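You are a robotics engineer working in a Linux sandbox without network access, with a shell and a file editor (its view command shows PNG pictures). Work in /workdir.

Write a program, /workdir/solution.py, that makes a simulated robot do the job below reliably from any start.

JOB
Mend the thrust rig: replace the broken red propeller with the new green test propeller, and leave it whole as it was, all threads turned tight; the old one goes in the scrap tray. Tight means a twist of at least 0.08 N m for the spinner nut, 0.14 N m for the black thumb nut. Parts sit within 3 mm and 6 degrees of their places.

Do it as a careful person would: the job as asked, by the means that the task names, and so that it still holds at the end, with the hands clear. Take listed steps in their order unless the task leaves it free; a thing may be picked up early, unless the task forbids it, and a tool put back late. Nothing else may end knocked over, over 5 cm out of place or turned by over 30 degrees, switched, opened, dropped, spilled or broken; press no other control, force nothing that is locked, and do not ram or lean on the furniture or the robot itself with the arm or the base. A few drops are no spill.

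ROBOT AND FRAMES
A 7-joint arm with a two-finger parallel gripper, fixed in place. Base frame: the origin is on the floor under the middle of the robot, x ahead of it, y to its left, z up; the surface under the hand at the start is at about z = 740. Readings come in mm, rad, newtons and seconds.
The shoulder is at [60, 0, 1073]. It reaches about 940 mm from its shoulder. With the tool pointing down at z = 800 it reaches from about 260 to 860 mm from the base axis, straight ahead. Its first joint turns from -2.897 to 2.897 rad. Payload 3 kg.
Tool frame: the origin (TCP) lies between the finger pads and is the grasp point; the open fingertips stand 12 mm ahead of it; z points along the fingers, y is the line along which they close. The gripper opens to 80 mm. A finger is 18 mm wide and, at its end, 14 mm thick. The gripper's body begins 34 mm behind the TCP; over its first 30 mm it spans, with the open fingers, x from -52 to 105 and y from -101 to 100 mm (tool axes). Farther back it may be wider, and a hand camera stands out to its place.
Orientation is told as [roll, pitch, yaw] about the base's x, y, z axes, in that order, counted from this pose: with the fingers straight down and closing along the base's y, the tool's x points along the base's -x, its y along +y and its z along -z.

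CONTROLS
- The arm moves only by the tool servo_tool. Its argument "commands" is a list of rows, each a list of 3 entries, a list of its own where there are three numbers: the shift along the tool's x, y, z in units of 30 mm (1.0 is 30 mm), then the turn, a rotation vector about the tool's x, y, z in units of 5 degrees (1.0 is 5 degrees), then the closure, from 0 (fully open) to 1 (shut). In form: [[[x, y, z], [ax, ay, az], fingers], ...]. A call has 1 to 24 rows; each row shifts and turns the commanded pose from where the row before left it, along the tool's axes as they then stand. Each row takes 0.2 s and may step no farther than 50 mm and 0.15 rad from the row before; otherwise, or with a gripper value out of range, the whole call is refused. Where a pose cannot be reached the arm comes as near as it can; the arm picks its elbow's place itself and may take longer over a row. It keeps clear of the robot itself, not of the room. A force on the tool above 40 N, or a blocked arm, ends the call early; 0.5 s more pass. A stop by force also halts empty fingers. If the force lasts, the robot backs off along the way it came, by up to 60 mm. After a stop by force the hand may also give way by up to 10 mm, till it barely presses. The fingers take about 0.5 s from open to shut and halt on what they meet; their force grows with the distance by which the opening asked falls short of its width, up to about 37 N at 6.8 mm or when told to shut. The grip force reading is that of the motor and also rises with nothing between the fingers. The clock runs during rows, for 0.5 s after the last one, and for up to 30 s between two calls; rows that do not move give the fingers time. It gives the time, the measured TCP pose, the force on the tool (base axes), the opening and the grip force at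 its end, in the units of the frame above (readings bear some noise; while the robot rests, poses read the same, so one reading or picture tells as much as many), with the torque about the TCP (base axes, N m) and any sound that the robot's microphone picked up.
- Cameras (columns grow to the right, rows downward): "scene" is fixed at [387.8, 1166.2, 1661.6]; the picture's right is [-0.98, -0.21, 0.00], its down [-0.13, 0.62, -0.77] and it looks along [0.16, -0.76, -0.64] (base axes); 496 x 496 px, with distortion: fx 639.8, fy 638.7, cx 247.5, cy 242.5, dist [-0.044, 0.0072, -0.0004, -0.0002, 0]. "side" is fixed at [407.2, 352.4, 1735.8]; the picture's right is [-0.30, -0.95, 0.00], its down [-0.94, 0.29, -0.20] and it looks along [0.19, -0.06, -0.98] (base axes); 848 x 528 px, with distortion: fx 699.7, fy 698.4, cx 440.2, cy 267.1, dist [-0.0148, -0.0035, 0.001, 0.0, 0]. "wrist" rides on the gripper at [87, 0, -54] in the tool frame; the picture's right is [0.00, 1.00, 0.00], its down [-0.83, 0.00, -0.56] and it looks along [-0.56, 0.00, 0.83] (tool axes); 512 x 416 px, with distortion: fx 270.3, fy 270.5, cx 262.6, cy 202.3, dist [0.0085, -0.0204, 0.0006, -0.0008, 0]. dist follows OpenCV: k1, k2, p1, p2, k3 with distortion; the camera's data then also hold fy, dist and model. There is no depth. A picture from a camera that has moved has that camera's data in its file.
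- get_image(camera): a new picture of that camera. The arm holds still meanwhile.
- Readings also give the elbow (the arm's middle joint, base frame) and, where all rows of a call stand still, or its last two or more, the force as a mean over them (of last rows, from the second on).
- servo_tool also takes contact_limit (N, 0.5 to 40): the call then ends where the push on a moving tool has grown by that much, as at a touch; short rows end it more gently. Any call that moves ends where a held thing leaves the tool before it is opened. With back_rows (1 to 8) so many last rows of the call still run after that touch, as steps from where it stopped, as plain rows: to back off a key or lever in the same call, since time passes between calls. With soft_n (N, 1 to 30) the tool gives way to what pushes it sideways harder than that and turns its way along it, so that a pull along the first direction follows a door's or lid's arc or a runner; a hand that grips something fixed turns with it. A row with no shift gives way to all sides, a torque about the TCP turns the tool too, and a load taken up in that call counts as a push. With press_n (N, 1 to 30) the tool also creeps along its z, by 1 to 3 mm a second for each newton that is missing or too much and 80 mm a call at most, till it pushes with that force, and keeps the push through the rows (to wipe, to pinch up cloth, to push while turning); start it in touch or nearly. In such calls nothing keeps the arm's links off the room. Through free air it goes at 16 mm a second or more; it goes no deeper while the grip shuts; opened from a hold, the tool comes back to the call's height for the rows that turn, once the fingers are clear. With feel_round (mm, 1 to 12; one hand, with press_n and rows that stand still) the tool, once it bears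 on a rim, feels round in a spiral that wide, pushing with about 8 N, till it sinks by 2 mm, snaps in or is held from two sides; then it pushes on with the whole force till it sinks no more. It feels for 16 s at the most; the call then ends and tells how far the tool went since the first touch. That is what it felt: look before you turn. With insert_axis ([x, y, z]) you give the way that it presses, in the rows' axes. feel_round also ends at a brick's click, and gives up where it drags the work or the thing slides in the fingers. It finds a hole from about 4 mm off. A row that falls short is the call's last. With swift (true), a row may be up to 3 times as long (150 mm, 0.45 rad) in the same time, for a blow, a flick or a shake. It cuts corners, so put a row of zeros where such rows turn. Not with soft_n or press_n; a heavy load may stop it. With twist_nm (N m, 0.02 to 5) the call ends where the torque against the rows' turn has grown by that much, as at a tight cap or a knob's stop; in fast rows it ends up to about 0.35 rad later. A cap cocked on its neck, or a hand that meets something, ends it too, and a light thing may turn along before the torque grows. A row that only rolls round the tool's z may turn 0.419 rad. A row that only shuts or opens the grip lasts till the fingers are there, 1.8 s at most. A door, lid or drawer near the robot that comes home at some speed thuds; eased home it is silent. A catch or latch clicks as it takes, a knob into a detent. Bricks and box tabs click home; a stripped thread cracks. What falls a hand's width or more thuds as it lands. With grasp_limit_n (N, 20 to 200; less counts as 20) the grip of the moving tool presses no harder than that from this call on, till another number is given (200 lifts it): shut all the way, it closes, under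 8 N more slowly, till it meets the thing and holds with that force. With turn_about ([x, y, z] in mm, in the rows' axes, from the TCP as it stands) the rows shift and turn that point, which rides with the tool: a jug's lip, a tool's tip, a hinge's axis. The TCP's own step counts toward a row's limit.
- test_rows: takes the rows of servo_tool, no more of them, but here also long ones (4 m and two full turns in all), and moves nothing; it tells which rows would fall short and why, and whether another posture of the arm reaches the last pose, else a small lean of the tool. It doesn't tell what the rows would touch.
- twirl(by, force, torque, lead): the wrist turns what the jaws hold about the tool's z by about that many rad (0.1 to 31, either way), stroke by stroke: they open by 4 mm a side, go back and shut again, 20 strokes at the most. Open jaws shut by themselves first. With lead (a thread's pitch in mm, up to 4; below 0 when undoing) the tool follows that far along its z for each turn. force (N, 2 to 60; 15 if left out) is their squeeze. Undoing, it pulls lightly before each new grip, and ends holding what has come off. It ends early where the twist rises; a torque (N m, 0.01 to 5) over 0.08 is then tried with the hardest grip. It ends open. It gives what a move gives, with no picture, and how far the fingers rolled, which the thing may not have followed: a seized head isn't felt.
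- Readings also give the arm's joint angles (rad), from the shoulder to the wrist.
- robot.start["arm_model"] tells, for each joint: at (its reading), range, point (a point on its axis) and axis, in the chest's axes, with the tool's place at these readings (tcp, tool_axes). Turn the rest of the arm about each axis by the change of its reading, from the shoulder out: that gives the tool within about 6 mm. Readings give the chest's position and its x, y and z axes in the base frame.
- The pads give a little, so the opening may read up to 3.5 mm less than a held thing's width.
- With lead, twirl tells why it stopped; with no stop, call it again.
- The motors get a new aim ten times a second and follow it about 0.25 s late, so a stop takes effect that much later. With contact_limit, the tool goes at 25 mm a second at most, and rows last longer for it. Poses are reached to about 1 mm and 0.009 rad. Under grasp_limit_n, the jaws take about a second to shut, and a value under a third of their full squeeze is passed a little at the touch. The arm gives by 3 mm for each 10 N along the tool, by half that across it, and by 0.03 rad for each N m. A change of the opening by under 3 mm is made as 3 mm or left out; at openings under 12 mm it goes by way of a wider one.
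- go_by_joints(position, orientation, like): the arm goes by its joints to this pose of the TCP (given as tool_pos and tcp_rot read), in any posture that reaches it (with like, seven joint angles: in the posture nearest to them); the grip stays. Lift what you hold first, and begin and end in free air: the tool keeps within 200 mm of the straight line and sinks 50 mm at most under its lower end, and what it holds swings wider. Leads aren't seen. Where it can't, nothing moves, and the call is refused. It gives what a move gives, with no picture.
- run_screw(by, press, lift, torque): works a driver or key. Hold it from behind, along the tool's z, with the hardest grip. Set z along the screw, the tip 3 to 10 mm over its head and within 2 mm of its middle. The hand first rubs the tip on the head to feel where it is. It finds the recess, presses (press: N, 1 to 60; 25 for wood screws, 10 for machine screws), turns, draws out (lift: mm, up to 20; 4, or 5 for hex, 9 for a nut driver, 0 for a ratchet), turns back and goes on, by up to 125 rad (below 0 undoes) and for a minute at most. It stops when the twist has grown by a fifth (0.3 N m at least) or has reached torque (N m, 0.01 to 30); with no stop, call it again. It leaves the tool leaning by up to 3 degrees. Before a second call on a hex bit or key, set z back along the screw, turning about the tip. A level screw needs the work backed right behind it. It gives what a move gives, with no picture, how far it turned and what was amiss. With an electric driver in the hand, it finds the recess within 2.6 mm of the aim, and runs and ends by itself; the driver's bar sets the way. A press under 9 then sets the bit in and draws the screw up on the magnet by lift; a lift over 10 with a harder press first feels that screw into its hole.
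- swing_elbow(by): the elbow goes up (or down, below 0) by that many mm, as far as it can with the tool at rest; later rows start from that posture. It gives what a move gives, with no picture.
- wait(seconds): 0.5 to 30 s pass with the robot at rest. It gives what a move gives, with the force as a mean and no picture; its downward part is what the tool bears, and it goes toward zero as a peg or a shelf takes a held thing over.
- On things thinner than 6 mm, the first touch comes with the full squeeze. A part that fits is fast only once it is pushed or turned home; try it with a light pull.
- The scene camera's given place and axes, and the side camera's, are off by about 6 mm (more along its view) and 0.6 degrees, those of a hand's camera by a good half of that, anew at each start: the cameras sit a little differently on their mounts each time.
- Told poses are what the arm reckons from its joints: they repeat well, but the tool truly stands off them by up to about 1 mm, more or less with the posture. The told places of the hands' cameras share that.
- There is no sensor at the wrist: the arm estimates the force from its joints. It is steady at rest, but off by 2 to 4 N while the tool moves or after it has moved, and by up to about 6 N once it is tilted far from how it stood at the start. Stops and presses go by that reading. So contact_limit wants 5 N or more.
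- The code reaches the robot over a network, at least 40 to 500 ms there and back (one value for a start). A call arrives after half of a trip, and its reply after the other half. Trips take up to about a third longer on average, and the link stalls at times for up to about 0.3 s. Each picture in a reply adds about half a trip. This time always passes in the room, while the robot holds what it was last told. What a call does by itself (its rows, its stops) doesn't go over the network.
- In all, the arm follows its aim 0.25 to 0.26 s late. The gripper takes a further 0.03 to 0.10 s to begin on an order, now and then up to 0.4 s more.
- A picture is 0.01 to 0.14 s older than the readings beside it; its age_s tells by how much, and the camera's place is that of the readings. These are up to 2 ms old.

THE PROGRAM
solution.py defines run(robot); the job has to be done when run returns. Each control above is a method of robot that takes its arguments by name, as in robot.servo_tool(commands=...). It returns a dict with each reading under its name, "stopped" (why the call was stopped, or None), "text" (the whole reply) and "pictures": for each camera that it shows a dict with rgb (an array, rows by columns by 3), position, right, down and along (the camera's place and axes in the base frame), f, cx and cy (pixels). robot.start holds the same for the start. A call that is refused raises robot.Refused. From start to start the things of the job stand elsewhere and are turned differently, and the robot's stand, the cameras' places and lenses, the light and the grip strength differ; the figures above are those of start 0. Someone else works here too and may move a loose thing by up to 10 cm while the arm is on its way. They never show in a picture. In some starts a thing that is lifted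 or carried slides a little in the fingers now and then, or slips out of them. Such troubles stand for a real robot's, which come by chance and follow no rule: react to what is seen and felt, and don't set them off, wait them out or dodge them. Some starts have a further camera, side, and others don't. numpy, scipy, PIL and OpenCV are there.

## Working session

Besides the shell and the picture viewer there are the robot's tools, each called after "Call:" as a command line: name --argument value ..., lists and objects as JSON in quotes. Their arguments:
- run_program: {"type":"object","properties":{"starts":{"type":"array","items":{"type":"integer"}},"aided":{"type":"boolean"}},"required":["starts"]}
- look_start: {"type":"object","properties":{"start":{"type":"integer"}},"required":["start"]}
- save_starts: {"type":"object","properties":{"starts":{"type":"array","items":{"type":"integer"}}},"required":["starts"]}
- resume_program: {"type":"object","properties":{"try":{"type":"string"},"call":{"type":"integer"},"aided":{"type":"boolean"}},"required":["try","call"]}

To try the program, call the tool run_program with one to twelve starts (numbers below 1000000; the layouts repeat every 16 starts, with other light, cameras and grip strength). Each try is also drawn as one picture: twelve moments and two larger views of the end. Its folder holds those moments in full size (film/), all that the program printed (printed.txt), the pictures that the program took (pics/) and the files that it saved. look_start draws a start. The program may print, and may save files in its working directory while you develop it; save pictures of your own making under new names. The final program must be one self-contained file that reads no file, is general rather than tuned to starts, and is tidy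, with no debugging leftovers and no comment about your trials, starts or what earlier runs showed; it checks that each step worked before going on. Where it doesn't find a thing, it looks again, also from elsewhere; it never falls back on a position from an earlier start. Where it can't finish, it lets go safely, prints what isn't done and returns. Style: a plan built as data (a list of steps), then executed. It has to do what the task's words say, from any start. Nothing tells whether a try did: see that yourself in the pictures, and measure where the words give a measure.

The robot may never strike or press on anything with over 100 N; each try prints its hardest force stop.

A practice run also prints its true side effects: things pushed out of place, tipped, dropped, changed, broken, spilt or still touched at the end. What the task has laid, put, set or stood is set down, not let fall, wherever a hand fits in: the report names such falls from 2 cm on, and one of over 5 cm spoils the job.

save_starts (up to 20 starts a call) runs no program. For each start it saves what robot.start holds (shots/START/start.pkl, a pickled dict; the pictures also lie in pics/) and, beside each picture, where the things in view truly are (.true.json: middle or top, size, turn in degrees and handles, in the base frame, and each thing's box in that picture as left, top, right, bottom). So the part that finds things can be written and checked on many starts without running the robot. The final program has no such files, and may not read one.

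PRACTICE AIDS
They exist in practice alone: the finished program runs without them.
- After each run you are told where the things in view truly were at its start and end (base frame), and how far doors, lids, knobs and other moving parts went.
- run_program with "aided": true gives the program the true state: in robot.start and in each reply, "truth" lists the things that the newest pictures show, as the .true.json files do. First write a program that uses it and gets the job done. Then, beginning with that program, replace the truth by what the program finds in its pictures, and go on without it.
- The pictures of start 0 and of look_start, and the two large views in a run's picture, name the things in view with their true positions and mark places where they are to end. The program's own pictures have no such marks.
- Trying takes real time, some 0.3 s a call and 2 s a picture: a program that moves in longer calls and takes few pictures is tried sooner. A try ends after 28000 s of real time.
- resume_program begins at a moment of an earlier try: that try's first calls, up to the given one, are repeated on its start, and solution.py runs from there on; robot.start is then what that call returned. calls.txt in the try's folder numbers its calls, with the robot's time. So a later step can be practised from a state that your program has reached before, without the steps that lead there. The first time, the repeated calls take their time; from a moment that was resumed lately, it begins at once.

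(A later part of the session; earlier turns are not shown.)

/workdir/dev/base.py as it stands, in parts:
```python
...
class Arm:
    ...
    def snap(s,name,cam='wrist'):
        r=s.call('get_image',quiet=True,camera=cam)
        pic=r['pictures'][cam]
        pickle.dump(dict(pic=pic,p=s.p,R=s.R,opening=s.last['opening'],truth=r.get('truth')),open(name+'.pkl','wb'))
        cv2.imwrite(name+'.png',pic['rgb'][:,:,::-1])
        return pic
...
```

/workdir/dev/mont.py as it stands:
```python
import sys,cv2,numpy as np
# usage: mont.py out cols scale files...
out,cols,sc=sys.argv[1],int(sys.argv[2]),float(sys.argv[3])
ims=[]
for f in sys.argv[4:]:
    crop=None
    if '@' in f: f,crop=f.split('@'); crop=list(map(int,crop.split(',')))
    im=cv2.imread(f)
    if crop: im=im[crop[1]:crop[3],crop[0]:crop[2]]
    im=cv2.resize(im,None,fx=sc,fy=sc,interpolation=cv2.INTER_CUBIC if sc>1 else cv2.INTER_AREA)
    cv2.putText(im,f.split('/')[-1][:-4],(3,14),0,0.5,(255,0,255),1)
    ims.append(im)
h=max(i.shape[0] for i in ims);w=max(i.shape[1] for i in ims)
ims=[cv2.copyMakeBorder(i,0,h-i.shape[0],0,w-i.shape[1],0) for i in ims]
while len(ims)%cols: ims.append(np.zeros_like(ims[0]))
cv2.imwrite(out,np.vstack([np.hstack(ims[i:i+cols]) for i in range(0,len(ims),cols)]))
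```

View /workdir/view/a.png

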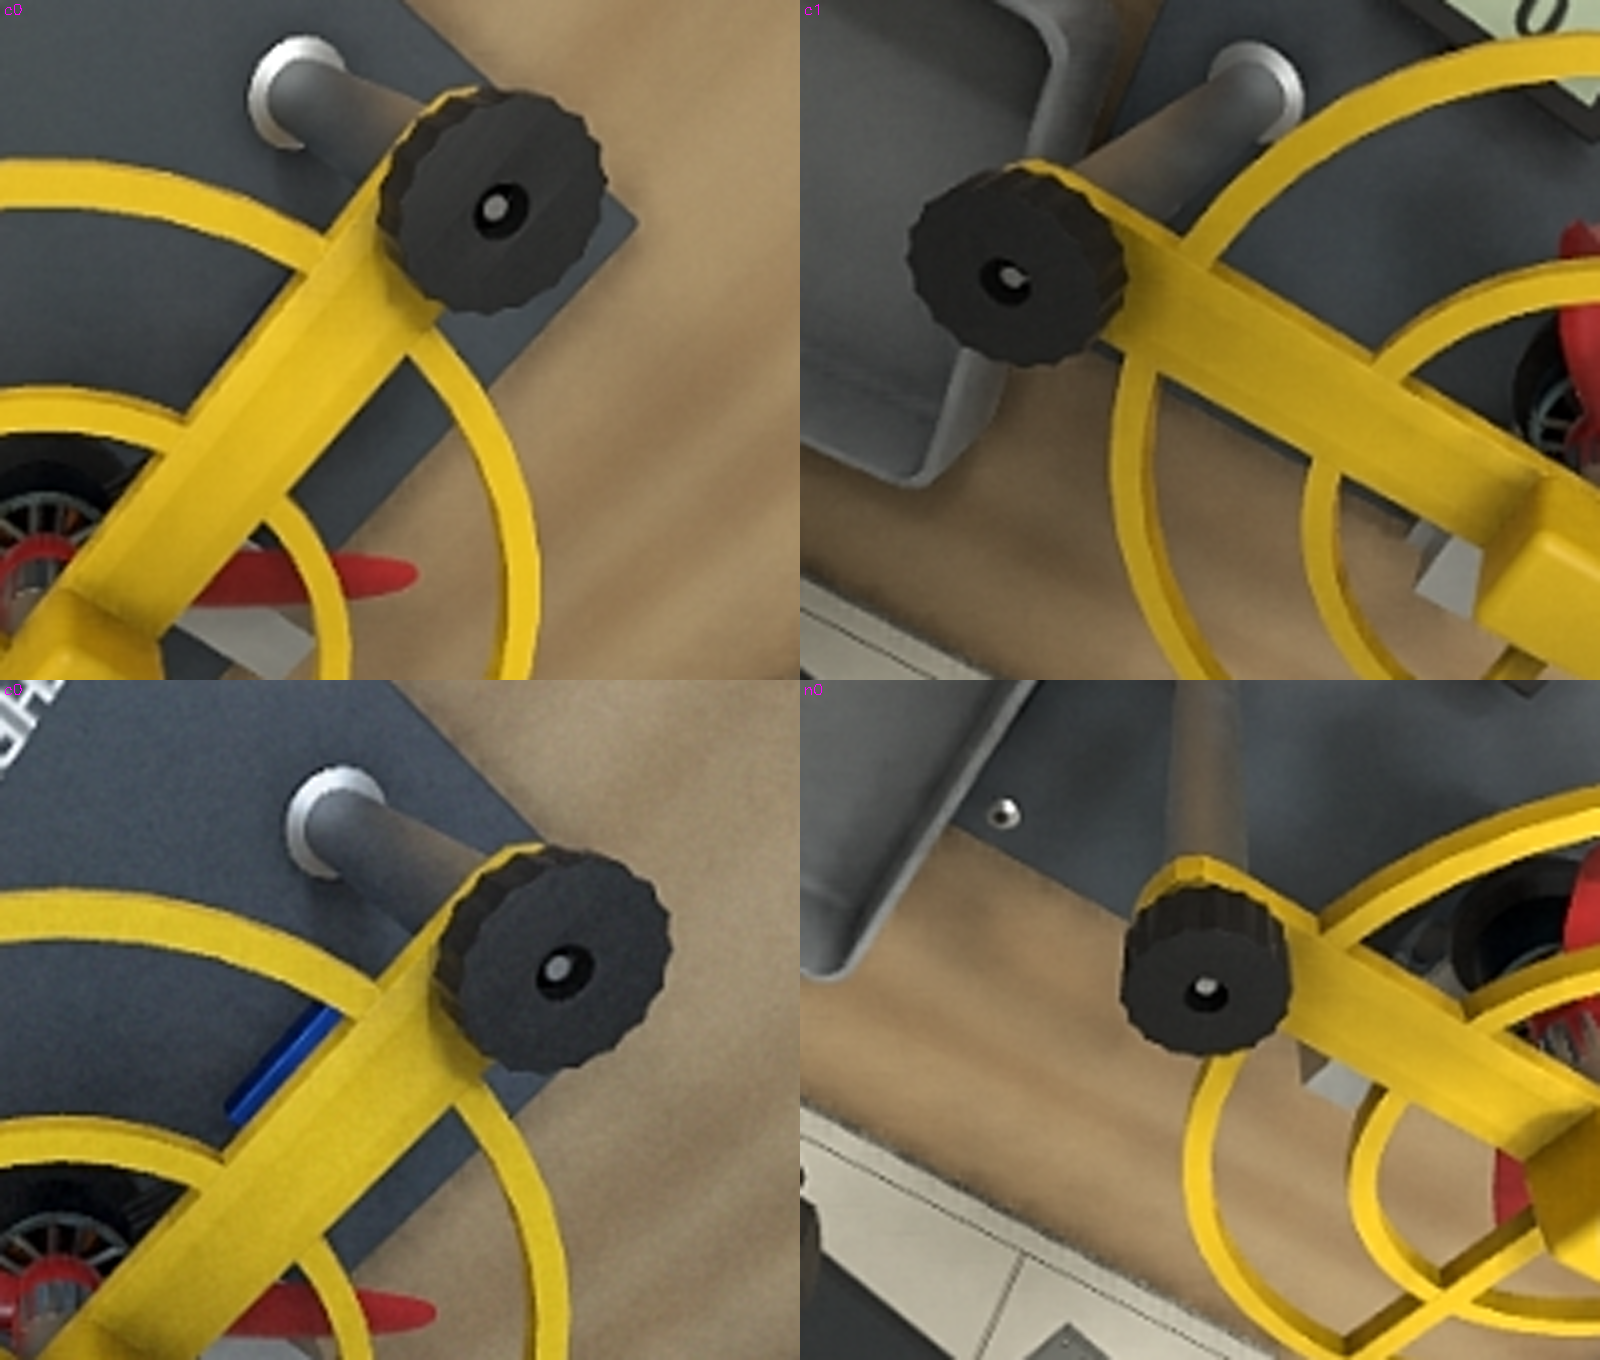

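```bash
cd /workdir; cat > dev/v0.py <<'EOF'
import numpy as np, cv2, pickle, sys, time
from scipy.spatial.transform import Rotation as Rot
from scipy.optimize import least_squares
from scipy.ndimage import map_coordinates
np.set_printoptions(precision=2,suppress=True,linewidth=200)
UP=np.array([0,0,1.])
def rv(v): return cv2.Rodrigues(np.asarray(v,float))[0]
def Rz(a): return rv([0,0,a])
class View:
    def __init__(s,pic,fix=np.zeros(7)):
        s.pic=pic; s.rgb=np.asarray(pic['rgb'],np.float32); s.set(fix)
    def set(s,fix,shift=0):
        pic=s.pic
        A=np.array([pic['right'],pic['down'],pic['along']],float).T
        s.pos=np.array(pic['position'],float)+A@fix[:3]+shift; s.A=A@rv(fix[3:6])
        s.f=np.array([pic['f'],pic.get('fy',pic['f'])])*(1+fix[6]); s.c=np.array([pic['cx'],pic['cy']]); s.dist=np.array(pic.get('dist',np.zeros(5)),float)
        return s
    def project(s,P):
        q=(np.asarray(P,float)-s.pos)@s.A
        z=np.maximum(q[...,2],1e-3); x=np.clip(q[...,0]/z,-1.6,1.6); y=np.clip(q[...,1]/z,-1.6,1.6)
        k1,k2,p1,p2,k3=s.dist; r=x*x+y*y; g=1+r*(k1+r*(k2+r*k3))
        return np.stack([x*g+2*p1*x*y+p2*(r+2*x*x),y*g+p1*(r+2*y*y)+2*p2*x*y],-1)*s.f+s.c
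    def onto(s,px,z):
        K=np.array([[s.f[0],0,s.c[0]],[0,s.f[1],s.c[1]],[0,0,1]])
        u=cv2.undistortPoints(np.asarray(px,float).reshape(-1,1,2),K,s.dist).reshape(-1,2)
        d=np.c_[u,np.ones(len(u))]@s.A.T
        return s.pos+d*((z-s.pos[2])/d[:,2])[:,None]
    def flat(s,c,z,half,step):
        t=np.arange(-half,half+step/2,step); X,Y=np.meshgrid(c[0]+t,c[1]+t)
        u=s.project(np.stack([X,Y,np.full_like(X,z)],-1)).astype(np.float32)
        return cv2.remap(s.rgb,u[...,0],u[...,1],cv2.INTER_LINEAR)
def load(f): return pickle.load(open(f,'rb'))
EOF
cat > dev/t1.py <<'EOF'
exec(open('dev/v0.py').read())
ims=[]
for n in ['c0','c1']:
    d=load('runs/011_start16/%s.pkl'%n); v=View(d['pic'])
    im=v.flat([625,412],844,100,0.2)[:,:,::-1].astype(np.uint8).copy()
    for k in range(0,1001,50): cv2.line(im,(k,495),(k,505),(255,0,255),1); cv2.line(im,(495,k),(505,k),(255,0,255),1)
    ims.append(im)
cv2.imwrite('view/a.png',np.hstack(ims))
EOF
python dev/t1.py
```

```text
(no output)
```

View /workdir/view/a.png

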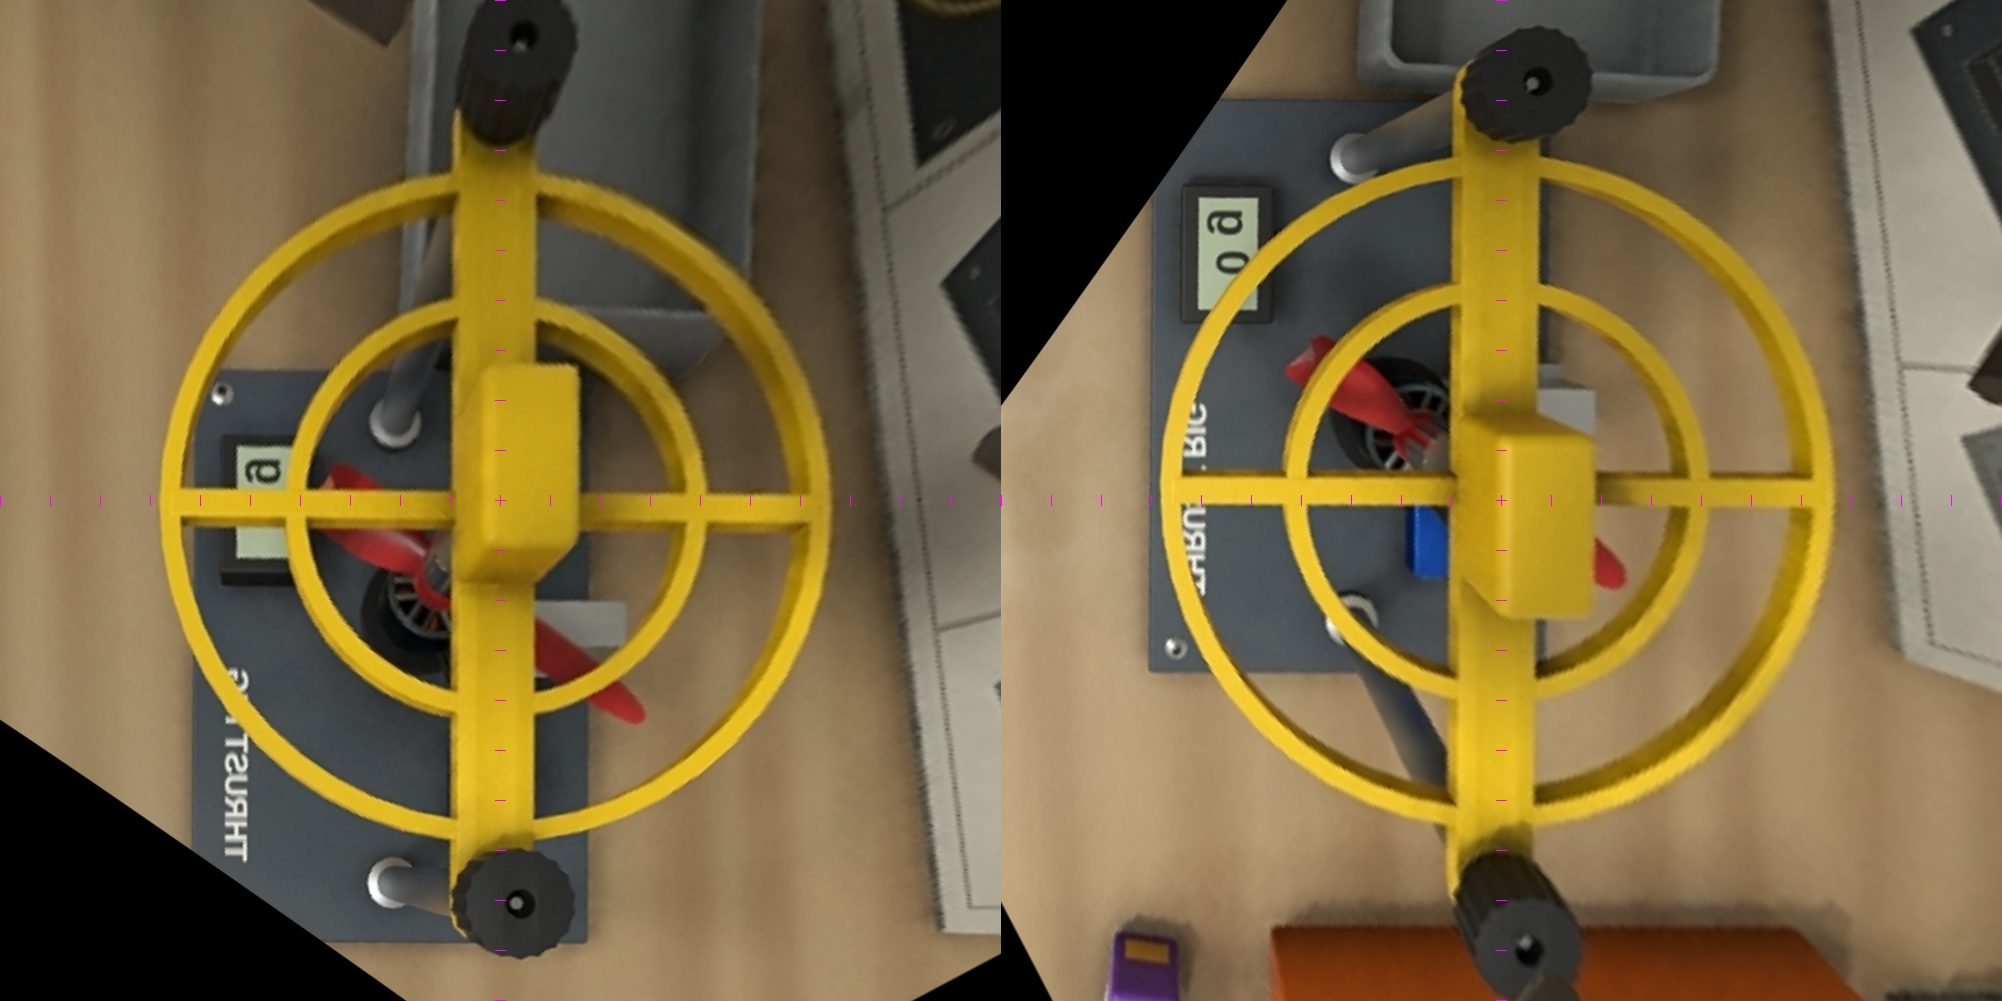

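```bash
cd /workdir; cat > dev/t2.py <<'EOF'
exec(open('dev/v0.py').read())
MODE=sys.argv[1]
def outline(D):
    Ro,Ri,ro,ri,bw,sw,zt,zb,zbb=D
    P=[];N=[];Z=[]
    for R,sg in((Ro,1),(Ri,-1),(ro,1),(ri,-1)):
        a=np.radians(np.arange(2,360,4 if R>50 else 6)); 
        Rn=65 if R>50 else 40
        a=a[(np.abs(np.sin(a))*Rn>13)&(np.abs(np.cos(a))*Rn>6)]
        n=np.c_[np.cos(a),np.sin(a)]; P+=list(n*R); N+=list(n*sg); Z+=[(zb,zt)]*len(a)
    for sx in(1,-1):
        for sy in(1,-1):
            for x in (26,29,32,47,50,53,56,59): P.append((sx*x,sy*bw)); N.append((0,sy)); Z.append((zbb,0))
            for y in (22,26,30,34,47,51,55,59): P.append((sx*sw,sy*y)); N.append((sx,0)); Z.append((zb,zt))
    return np.array(P),np.c_[np.array(N),np.zeros(len(N))],np.array(Z)
def sil(v,pose,M):
    P,N,Z=M; R=Rz(pose[3]); n=N@R.T; top=np.c_[P,Z[:,1]]@R.T+pose[:3]
    vis=np.sum((v.pos-top)*n,1)>0
    Q=top+np.outer(vis*(Z[:,0]-Z[:,1]),UP); u=v.project(Q)
    t=v.project(Q+np.cross(UP,n)*0.5)-u; m=np.c_[t[:,1],-t[:,0]]; m/=np.linalg.norm(m,axis=1)[:,None]
    m*=np.sign(np.sum(m*(v.project(Q+n*0.5)-u),1))[:,None]
    return u,m
def ink(rgb):
    R,G,B=rgb.transpose(2,0,1)
    return (np.minimum(R,G)-B)/(np.maximum(R,G)+20)
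def edges(v,u,m,reach):
    t=np.arange(-reach-3,reach+3.01,0.25); X=u[:,None]+m[:,None]*t[:,None]
    X32=X.astype(np.float32)
    k=cv2.remap(v.ink,X32[...,0],X32[...,1],cv2.INTER_LINEAR)
    h,w=v.ink.shape
    ok=(X[...,0].min(1)>1)&(X[...,0].max(1)<w-2)&(X[...,1].min(1)>1)&(X[...,1].max(1)<h-2)
    inn=k[:,2:-22]; out=k[:,22:-2]; inn=k[:,4:-20]; out=k[:,20:-4]; tt=t[12:-12]
    g=(k[:,8:-16]-k[:,16:-8])*(inn>0.5)*(out<0.42)
    j=np.argmax(g*(1-0.3*(tt/reach)**2),1); i=np.arange(len(u))
    ok&=g[i,j]>0.1
    idx=j[:,None]+np.arange(2,23); 
    if MODE=='ink': pr=k[i[:,None],idx]
    else:
        c=cv2.remap(v.rgb,X32[...,0],X32[...,1],cv2.INTER_LINEAR)[i[:,None],idx]
        if MODE=='blue': pr=-(c[...,2]-0.15*c[...,1]); ok&=pr[:,0]-pr[:,-1]>25
        else: pr=np.einsum('ijk,ik->ij',c,c[:,0]-c[:,-1])
    a=pr[:,:3].mean(1)[:,None]; b=pr[:,-3:].mean(1)[:,None]
    fr=np.clip((pr-b)/(a-b+1e-6),0,1)
    off=tt[j]+(fr.sum(1)-10.5)*0.25
    return u+m*off[:,None],ok
D0=np.array([67,63,42,38,8,2,0,-4,-5.])
def run(st,free):
    ds=[load('runs/011_start%d/%s.pkl'%(st,n)) for n in['c0','c1','c2','c3','o0','n0','n1']]
    vs=[View(d['pic']) for d in ds]
    for v in vs: v.ink=ink(v.rgb)
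    g=[t for t in ds[0]['truth'] if 'guard' in t['name']][0]
    x=np.r_[g['centre'][:2],np.radians(g['yaw']),np.zeros(7),0,D0,np.zeros(9)]
    x0=x.copy(); sig=np.r_[20,20,0.2,4,4,4,.008,.008,.008,FS,1,np.full(9,3 if free else 1e-4),np.full(9,0.5)]
    def parts(x): return np.r_[x[:2],844,x[2]],x[3:10],x[10],outline(x[11:20]),np.r_[np.zeros((4,3)),x[20:].reshape(3,3)]
    for reach in(10,6,3,2,2):
        pose,fix,b,M,sh=parts(x); obs=[]
        for v,s in zip(vs,sh):
            u,m=sil(v.set(fix,s),pose,M); e,ok=edges(v,u,m,reach); obs.append((e,m,ok))
        def res(x,sep=False):
            pose,fix,b,M,sh=parts(x); r=[]
            for v,s,(e,m,ok) in zip(vs,sh,obs):
                u,_=sil(v.set(fix,s),pose,M); r.append((np.sum((e-u)*m,1)-b)[ok])
            return r if sep else np.concatenate(r)
        sc=reach/6
        for it in range(2):
            r=res(x); J=np.array([(res(x+np.eye(len(x))[k]*sig[k]*1e-3)-r)/1e-3 for k in range(len(x))]).T
            w=1/(1+(r/sc)**2)/1.0**2
            x=x-sig*np.linalg.solve(J.T@(J*w[:,None])+np.eye(len(x)),J.T@(w*r)+(x-x0)/sig)
    r=res(x,True)
    print(st,'dxy',x[:2]-x0[:2],'dyaw %.2f'%np.degrees(x[2]-x0[2]),'fix',x[3:6],np.degrees(x[6:9]),'f %.2f%%'%(x[9]*100),'b %.2f'%x[10],'med',np.array([np.median(np.abs(q)) for q in r]),[len(q) for q in r][::3]); print('      D',x[11:20],'sh',x[20:])
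    return x[11:20]
FS=float(sys.argv[2])
print(np.mean([run(st,True) for st in(16,17,18,19,24,25,26,29)],0))
EOF
time python dev/t2.py ink 0.005; python dev/t2.py blue 0.005 | tail -5;  python dev/t2.py proj 0.005 | tail -5
```

```text
16 dxy [ 0.37 -0.27] dyaw -0.02 fix [ 0.63  0.32 -4.39] [-0.31 -0.1   0.32] f -0.01% b 0.44 med [0.29 0.23 0.36 0.4  0.27 0.36 0.24] [288, 245, 204]
      D [69.95 65.78 44.09 39.72  7.77  2.8  -0.51 -4.31 -5.05] sh [ 0.11 -0.01  0.04  0.16  0.23 -0.49  0.07 -0.01  0.04]
17 dxy [ 0.06 -0.06] dyaw 0.08 fix [-0.2  -2.05 -8.05] [-0.01 -0.08 -0.42] f -0.05% b 0.33 med [0.33 0.32 0.34 0.31 0.41 0.39 0.26] [288, 249, 211]
      D [69.7  65.63 43.99 39.65  7.5   2.78 -0.66 -4.52 -5.9 ] sh [-0.02  0.32  0.21  0.13  0.26  0.1  -0.31  0.01  0.27]
18 dxy [ 0.15 -0.22] dyaw 0.03 fix [-0.3   2.32  3.27] [-0.29  0.26  0.1 ] f -0.12% b 0.49 med [0.32 0.28 0.23 0.37 0.36 0.46 0.29] [289, 251, 144]
      D [70.07 65.89 44.25 39.83  7.69  2.83 -0.34 -3.64 -5.09] sh [-0.08  0.15  0.08  0.3   0.28 -0.03 -0.11  0.14  0.22]
19 dxy [ 0.59 -0.59] dyaw -0.08 fix [-2.27  0.11 -0.07] [-0.18 -0.07 -0.2 ] f 0.13% b 0.46 med [0.3  0.26 0.23 0.25 0.31 0.39 0.24] [289, 250, 162]
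      D [69.86 65.76 44.14 39.77  7.89  2.69 -0.11 -3.75 -4.41] sh [-0.23  0.07 -0.17  0.31  0.25  0.06 -0.13  0.02  0.07]
24 dxy [0.15 0.04] dyaw -0.02 fix [-2.13  2.52  5.65] [-0.48 -0.16  0.02] f 0.18% b 0.55 med [0.41 0.34 0.18 0.24 0.26 0.57 0.41] [260, 202, 106]
      D [69.86 65.94 43.9  40.03  7.72  2.75  0.15 -3.35 -3.53] sh [-0.05 -0.03 -0.17  0.07 -0.03 -0.14 -0.11  0.02  0.19]
25 dxy [-0.35 -0.28] dyaw -0.01 fix [0.37 1.93 3.9 ] [-0.32  0.31 -0.28] f 0.26% b 0.36 med [0.28 0.33 0.36 0.33 0.44 0.4  0.25] [288, 213, 168]
      D [69.97 65.92 44.12 39.85  7.9   2.81 -0.01 -3.58 -4.18] sh [ 0.07  0.22  0.13  0.06  0.12 -0.1   0.03  0.25  0.1 ]
26 dxy [ 1.11 -1.13] dyaw -0.05 fix [-1.29 -5.06 -2.14] [ 0.01 -0.14  0.18] f 0.13% b 0.33 med [0.24 0.26 0.28 0.2  0.29 0.33 0.26] [287, 268, 208]
      D [69.95 65.73 44.05 39.75  7.86  2.83 -0.12 -4.09 -4.65] sh [ 0.01 -0.08 -0.06 -0.21  0.21 -0.02 -0.03 -0.11 -0.05]
29 dxy [-0.43  0.09] dyaw 0.03 fix [ 1.16  3.23 -4.2 ] [ 0.11 -0.36 -0.11] f 0.14% b 0.42 med [0.33 0.28 0.19 0.43 0.3  0.34 0.27] [289, 237, 200]
      D [69.89 65.84 44.18 39.85  7.63  2.78 -0.51 -4.08 -5.53] sh [-0.02  0.06 -0.02  0.15  0.32 -0.09 -0.1   0.11 -0.05]
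[69.91 65.81 44.09 39.81  7.75  2.78 -0.26 -3.91 -4.79]
26 dxy [ 1.18 -1.15] dyaw -0.13 fix [-1.24 -5.12 -2.27] [ 0.   -0.15  0.21] f 0.11% b 0.39 med [0.3  0.21 0.16 0.15 0.32 0.27 0.29] [251, 241, 167]
      D [69.93 65.88 43.98 39.94  7.71  2.7  -0.33 -4.22 -4.52] sh [ 0.11  0.05  0.02 -0.12  0.08 -0.11 -0.02 -0.02 -0.09]
29 dxy [-0.38  0.05] dyaw 0.05 fix [ 1.14  3.32 -4.63] [ 0.09 -0.34 -0.17] f 0.15% b 0.27 med [0.4  0.21 0.15 0.3  0.29 0.21 0.22] [263, 204, 167]
      D [69.9  65.99 44.09 39.95  7.57  2.57 -0.37 -4.28 -4.99] sh [ 0.19  0.23  0.17  0.19  0.18 -0.22 -0.08  0.17 -0.35]
[69.89 66.01 43.98 40.    7.55  2.65 -0.39 -4.16 -4.75]
26 dxy [ 1.15 -1.15] dyaw -0.07 fix [-1.37 -4.9  -2.35] [ 0.07 -0.11  0.23] f 0.28% b -0.11 med [0.23 0.18 0.15 0.09 0.21 0.14 0.13] [287, 270, 209]
      D [69.89 65.81 43.97 39.88  7.96  2.75 -0.01 -4.76 -4.5 ] sh [ 0.1  -0.06 -0.11 -0.15 -0.04 -0.09  0.04 -0.13 -0.15]
29 dxy [-0.37  0.05] dyaw -0.05 fix [ 0.93  3.38 -4.64] [ 0.11 -0.3  -0.03] f 0.32% b 0.02 med [0.43 0.19 0.15 0.38 0.2  0.13 0.16] [289, 234, 200]
      D [69.93 65.85 44.   39.86  7.87  2.65 -0.13 -4.57 -4.79] sh [-0.13 -0.16 -0.4   0.01  0.32 -0.26  0.03  0.11 -0.22]
[69.93 65.86 43.99 39.87  7.88  2.7  -0.07 -4.61 -4.65]
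real	0m10.104s
user	0m17.330s
sys	0m0.205s
```

```bash
cd /workdir
ls runs/006_start0/*.png runs/007_start0/*.png runs/010_start3/*.png | xargs -n1 basename | tr '\n' ' '
python dev/mont.py view/a.png 4 2.2 $(for f in runs/006_start0/spin_put runs/007_start0/spin_above runs/007_start0/spin_lift runs/006_start0/spin_held runs/007_start0/green_above runs/007_start0/green_lift runs/006_start0/red_above runs/006_start0/shaft; do [ -f $f.png ] && echo $f.png@150,130,380,400; done)
```

```text
film.png guard_above.png guard_held.png guard_put.png guard_up.png nut-1_held.png nut-1_put.png nut1_held.png nut1_put.png open1.png open2.png open3.png red_above.png red_grip.png red_held.png red_put.png red_up.png red_up2.png shaft.png spin_held.png spin_off412.png spin_put.png spin_up412.png thum_off330.png thum_off494.png thum_up330.png thum_up494.png film.png green_above.png green_lift.png green_on.png green_over.png green_t.png spin_above.png spin_lift.png spin_t.png cone.png film.png g.png g2.png on0.png on1.png on2.png on3.png on4.png on5.png on6.png on7.png open.png over.png p5.png p6.png p7.png press.png pull.png pull2.png put.png touch.png tq.png up.png 
```

View /workdir/view/a.png

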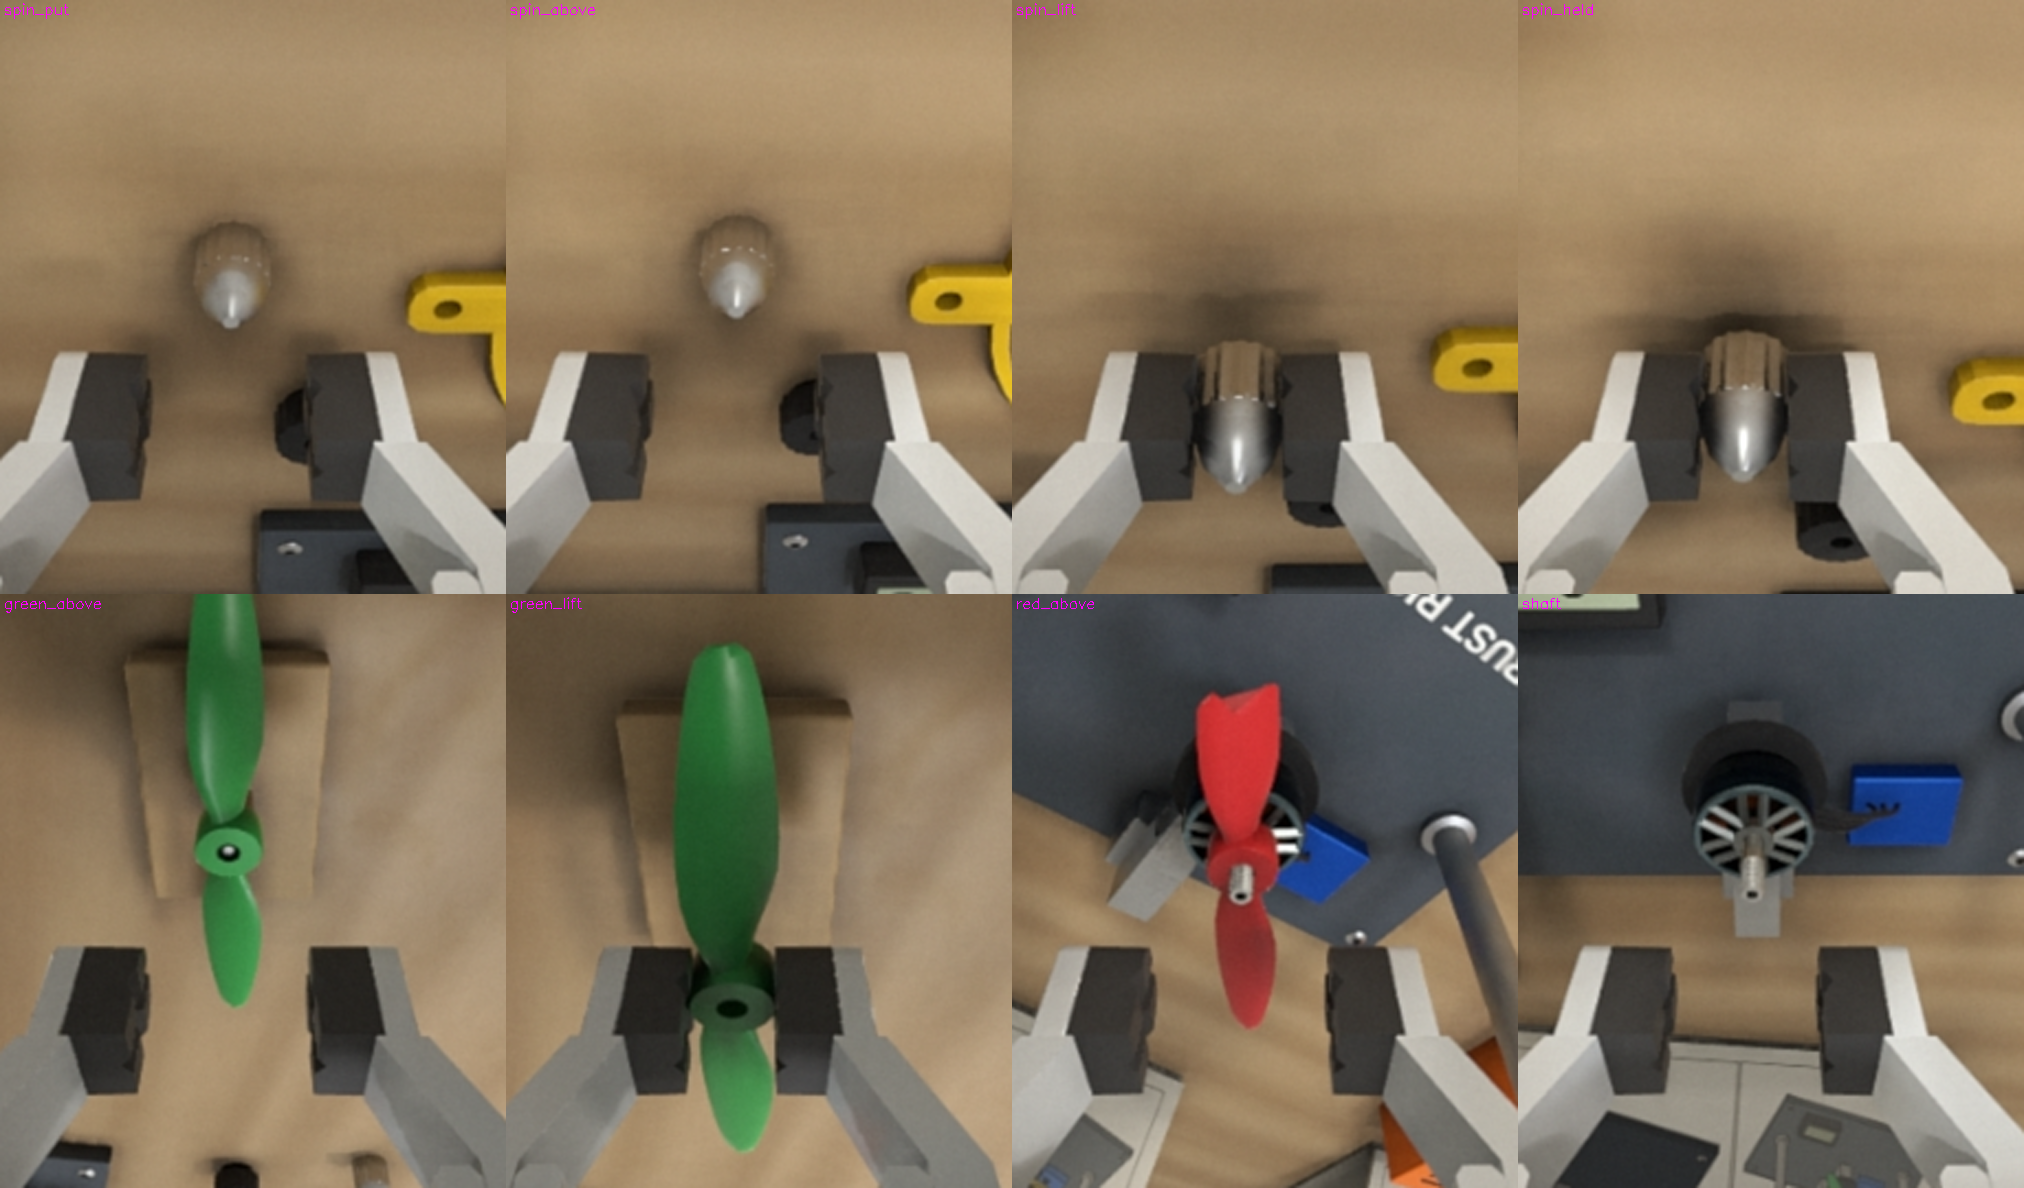

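```bash
cd /workdir; cat > dev/t3.py <<'EOF'
exec(open('dev/v0.py').read())
import json,glob
ims=[]
for st in range(16):
    d=load('shots/%d/start.pkl'%st); v=View(d['pictures']['scene'])
    T={}
    for f in glob.glob('shots/%d/pics/*.true.json'%st):
        for t in json.load(open(f))['things']: T[t['name']+str(t.get('centre',t.get('top'))[:2]) ]=t
    c=np.array([450,400]); im=v.flat(c,740,600,2.4)[:,:,::-1].astype(np.uint8).copy()
    px=lambda p:tuple(((np.array(p[:2])-c+600)/2.4).astype(int))
    for t in T.values():
        p=t.get('centre',t.get('top')); 
        box=cv2.boxPoints((px(p),(t['size'][0]/2.4,t['size'][1]/2.4),t['yaw'])).astype(int)
        cv2.polylines(im,[box],True,(255,0,255),1)
    cv2.circle(im,px([60,0]),int(800/2.4),(255,255,0),1); cv2.circle(im,px([60,0]),int(330/2.4),(255,255,0),1)
    cv2.putText(im,str(st)+(' S' if 'side' in d['pictures'] else ''),(5,20),0,0.7,(0,0,255),2)
    ims.append(im)
    g=[t for t in T.values() if 'guard' in t['name']][0]; R=Rz(-np.radians(g['yaw']))
    print(st,g['centre'][:2],g['yaw'],np.array(d['chest position']),[(t['name'][:5],(R@(np.r_[t.get('centre',t.get('top'))[:2],0]-np.r_[g['centre'][:2],0]))[:2].round().tolist(),t['yaw']-g['yaw'],round(np.hypot(t.get('centre',t.get('top'))[0]-60,t.get('centre',t.get('top'))[1]))) for t in T.values() if any(k in t['name'] for k in('tray','green'))])
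cv2.imwrite('view/a.png',np.vstack([np.hstack(ims[i:i+4]) for i in range(0,16,4)]))
EOF
python dev/t3.py
```

```text
Traceback (most recent call last):
  File "/workdir/dev/t3.py", line 13, in <module>
    box=cv2.boxPoints((px(p),(t['size'][0]/2.4,t['size'][1]/2.4),t['yaw'])).astype(int)
        ~~~~~~~~~~~~~^^^^^^^^^^^^^^^^^^^^^^^^^^^^^^^^^^^^^^^^^^^^^^^^^^^^^^
cv2.error: OpenCV(4.12.0) :-1: error: (-5:Bad argument) in function 'boxPoints'
> Overload resolution failed:
>  - Can't parse ''box' center point'. Sequence item with index 0 has a wrong type
>  - Can't parse ''box' center point'. Sequence item with index 0 has a wrong type
```

View /workdir/view/a.png

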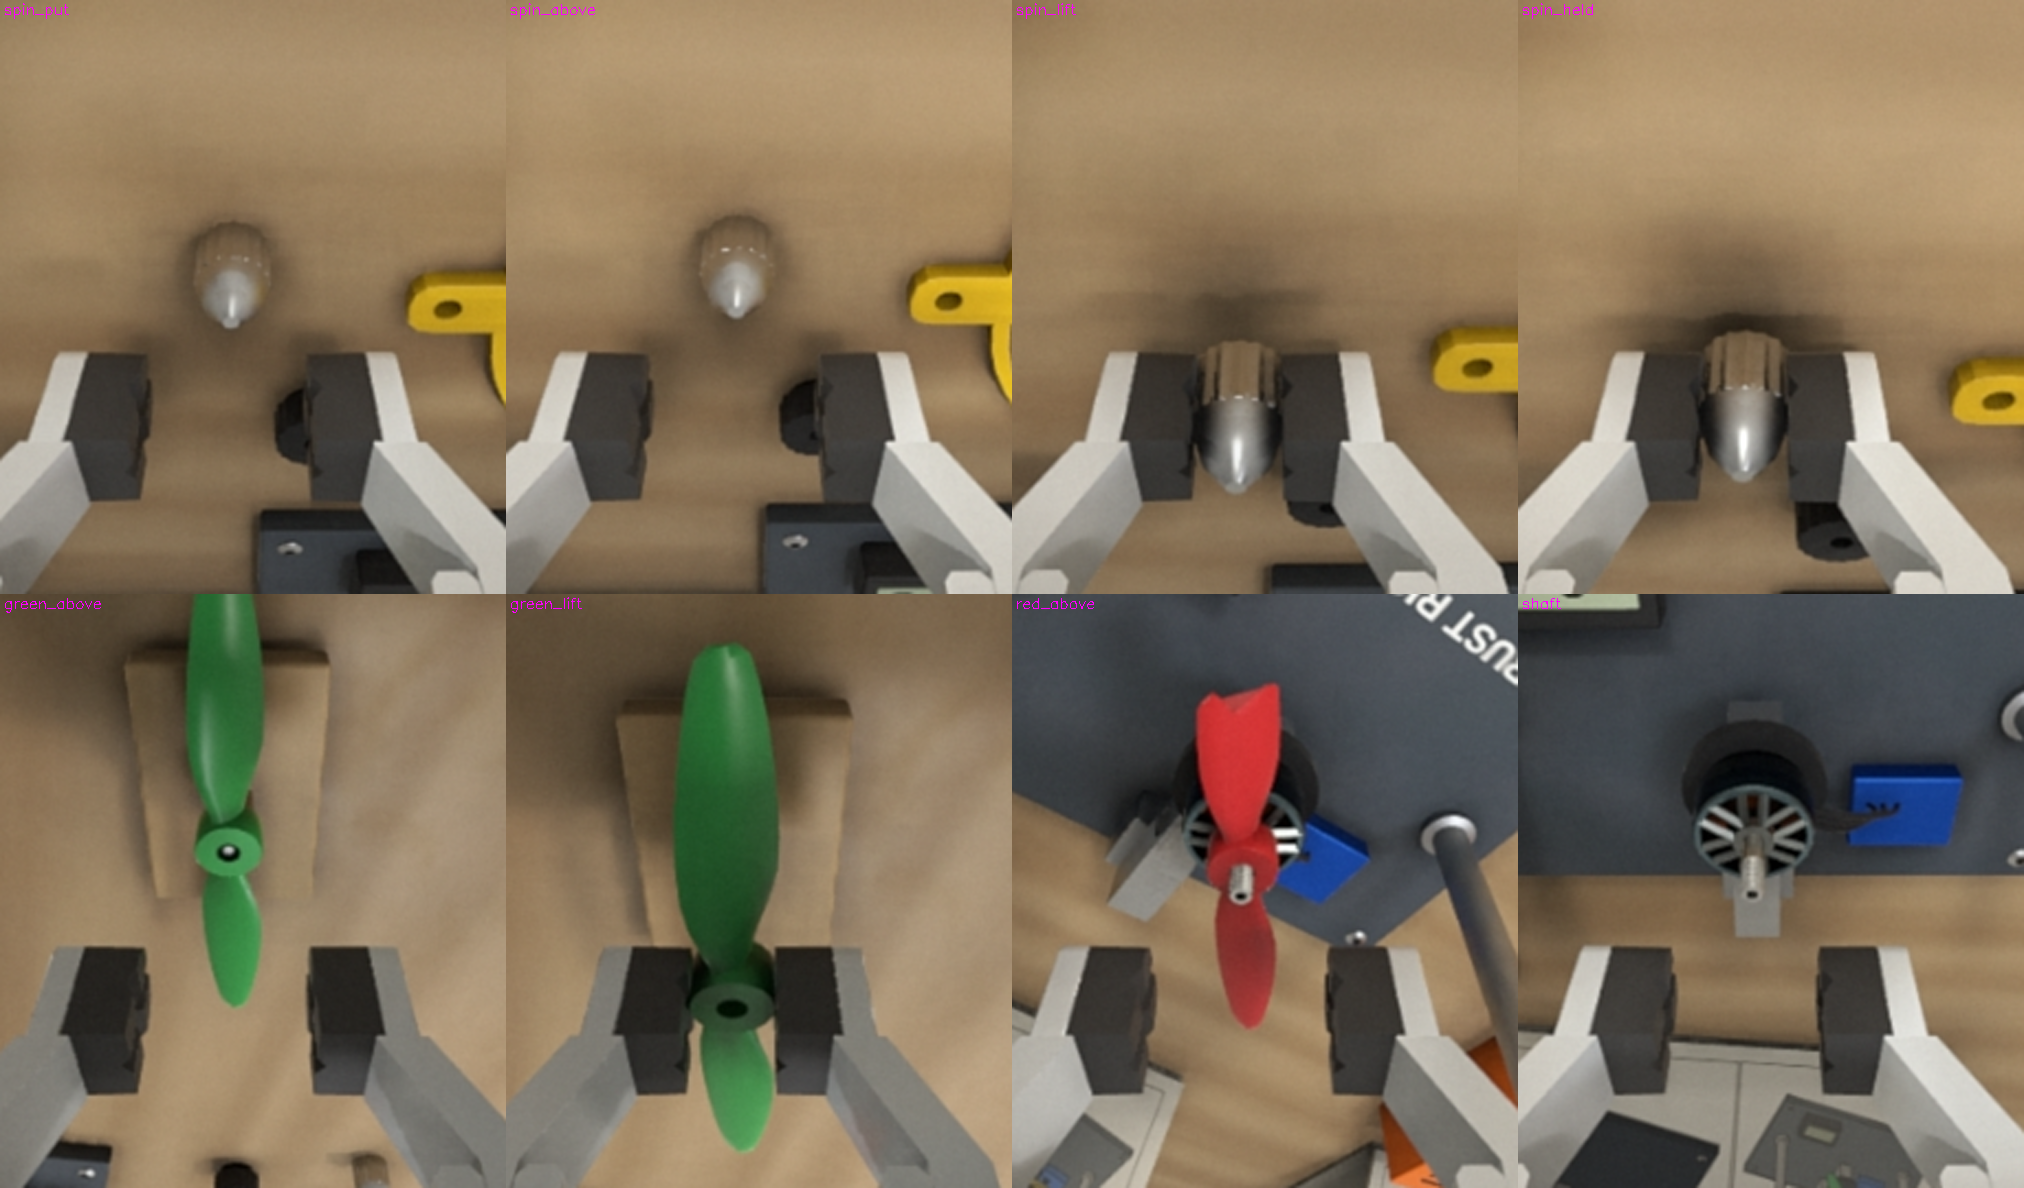

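```bash
cd /workdir; sed -i 's/px=lambda p:tuple(((np.array(p\[:2\])-c+600)\/2.4).astype(int))/px=lambda p:tuple(int(k) for k in (np.array(p[:2])-c+600)\/2.4)/' dev/t3.py; python dev/t3.py
```

```text
0 [625.0, 412.0] -90.0 [   0.    -0.1 1073. ] [('green', [316.0, -85.0], 12.0, 490), ('scrap', [191.0, 61.0], 182.0, 664)]
1 [675.0, 412.0] -90.0 [   0.     0.3 1073.2] [('green', [346.0, 6.0], -21.0, 624), ('scrap', [171.0, -96.0], -87.0, 572)]
2 [725.0, 412.0] -90.0 [  -0.2   -0.1 1073. ] [('green', [181.0, -95.0], 9.0, 615), ('scrap', [322.0, 65.0], 0.0, 736)]
3 [675.0, 462.0] -90.0 [   0.1    0.  1072.9] [('green', [203.0, -167.0], -26.0, 517), ('scrap', [322.0, 65.0], 0.0, 694)]
4 [675.0, 462.0] -90.0 [  -0.2   -0.  1072.9] [('green', [209.0, -147.0], 18.0, 532), ('scrap', [322.0, 65.0], 0.0, 694)]
5 [725.0, 412.0] -90.0 [   0.    0. 1073.] [('green', [292.0, -74.0], -2.0, 603), ('scrap', [322.0, 65.0], 0.0, 736)]
6 [725.0, 412.0] -90.0 [   0.   -0. 1073.] [('green', [339.0, -64.0], -1.0, 605), ('scrap', [322.0, 65.0], 0.0, 736)]
7 [675.0, 462.0] -90.0 [  -0.2    0.1 1073. ] [('green', [271.0, -80.0], -32.0, 568), ('scrap', [246.0, 54.0], -12.0, 703)]
8 [433.0, 592.0] -45.0 [   0.     0.  1073.2] [('green', [298.0, -72.0], -34.0, 627), ('scrap', [322.0, 65.0], 0.0, 766)]
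9 [625.0, 362.0] -90.0 [   0.1   -0.2 1073. ] [('green', [259.0, -126.0], -6.0, 451), ('scrap', [322.0, 65.0], 0.0, 631)]
10 [292.0, 663.0] -45.0 [  -0.1   -0.  1073.1] [('green', [217.0, -158.0], -25.0, 483), ('scrap', [322.0, 65.0], 0.0, 698)]
11 [625.0, 412.0] -90.0 [  -0.1   -0.1 1073. ] [('green', [225.0, -103.0], -26.0, 498), ('scrap', [322.0, 65.0], 0.0, 636)]
12 [675.0, 362.0] -90.0 [  -0.    -0.1 1073. ] [('green', [327.0, -102.0], 30.0, 514), ('scrap', [322.0, 65.0], 0.0, 681)]
13 [675.0, 412.0] -90.0 [  -0.     0.2 1073.1] [('green', [187.0, -162.0], 16.0, 506), ('scrap', [322.0, 65.0], 0.0, 686)]
14 [725.0, 412.0] -90.0 [  -0.1   -0.1 1073.1] [('green', [220.0, -98.0], 6.0, 599), ('scrap', [236.0, 57.0], 188.0, 743)]
15 [363.0, 663.0] -45.0 [  -0.    -0.1 1072.9] [('green', [285.0, -91.0], 9.0, 593), ('scrap', [322.0, 64.0], 0.0, 750)]
```

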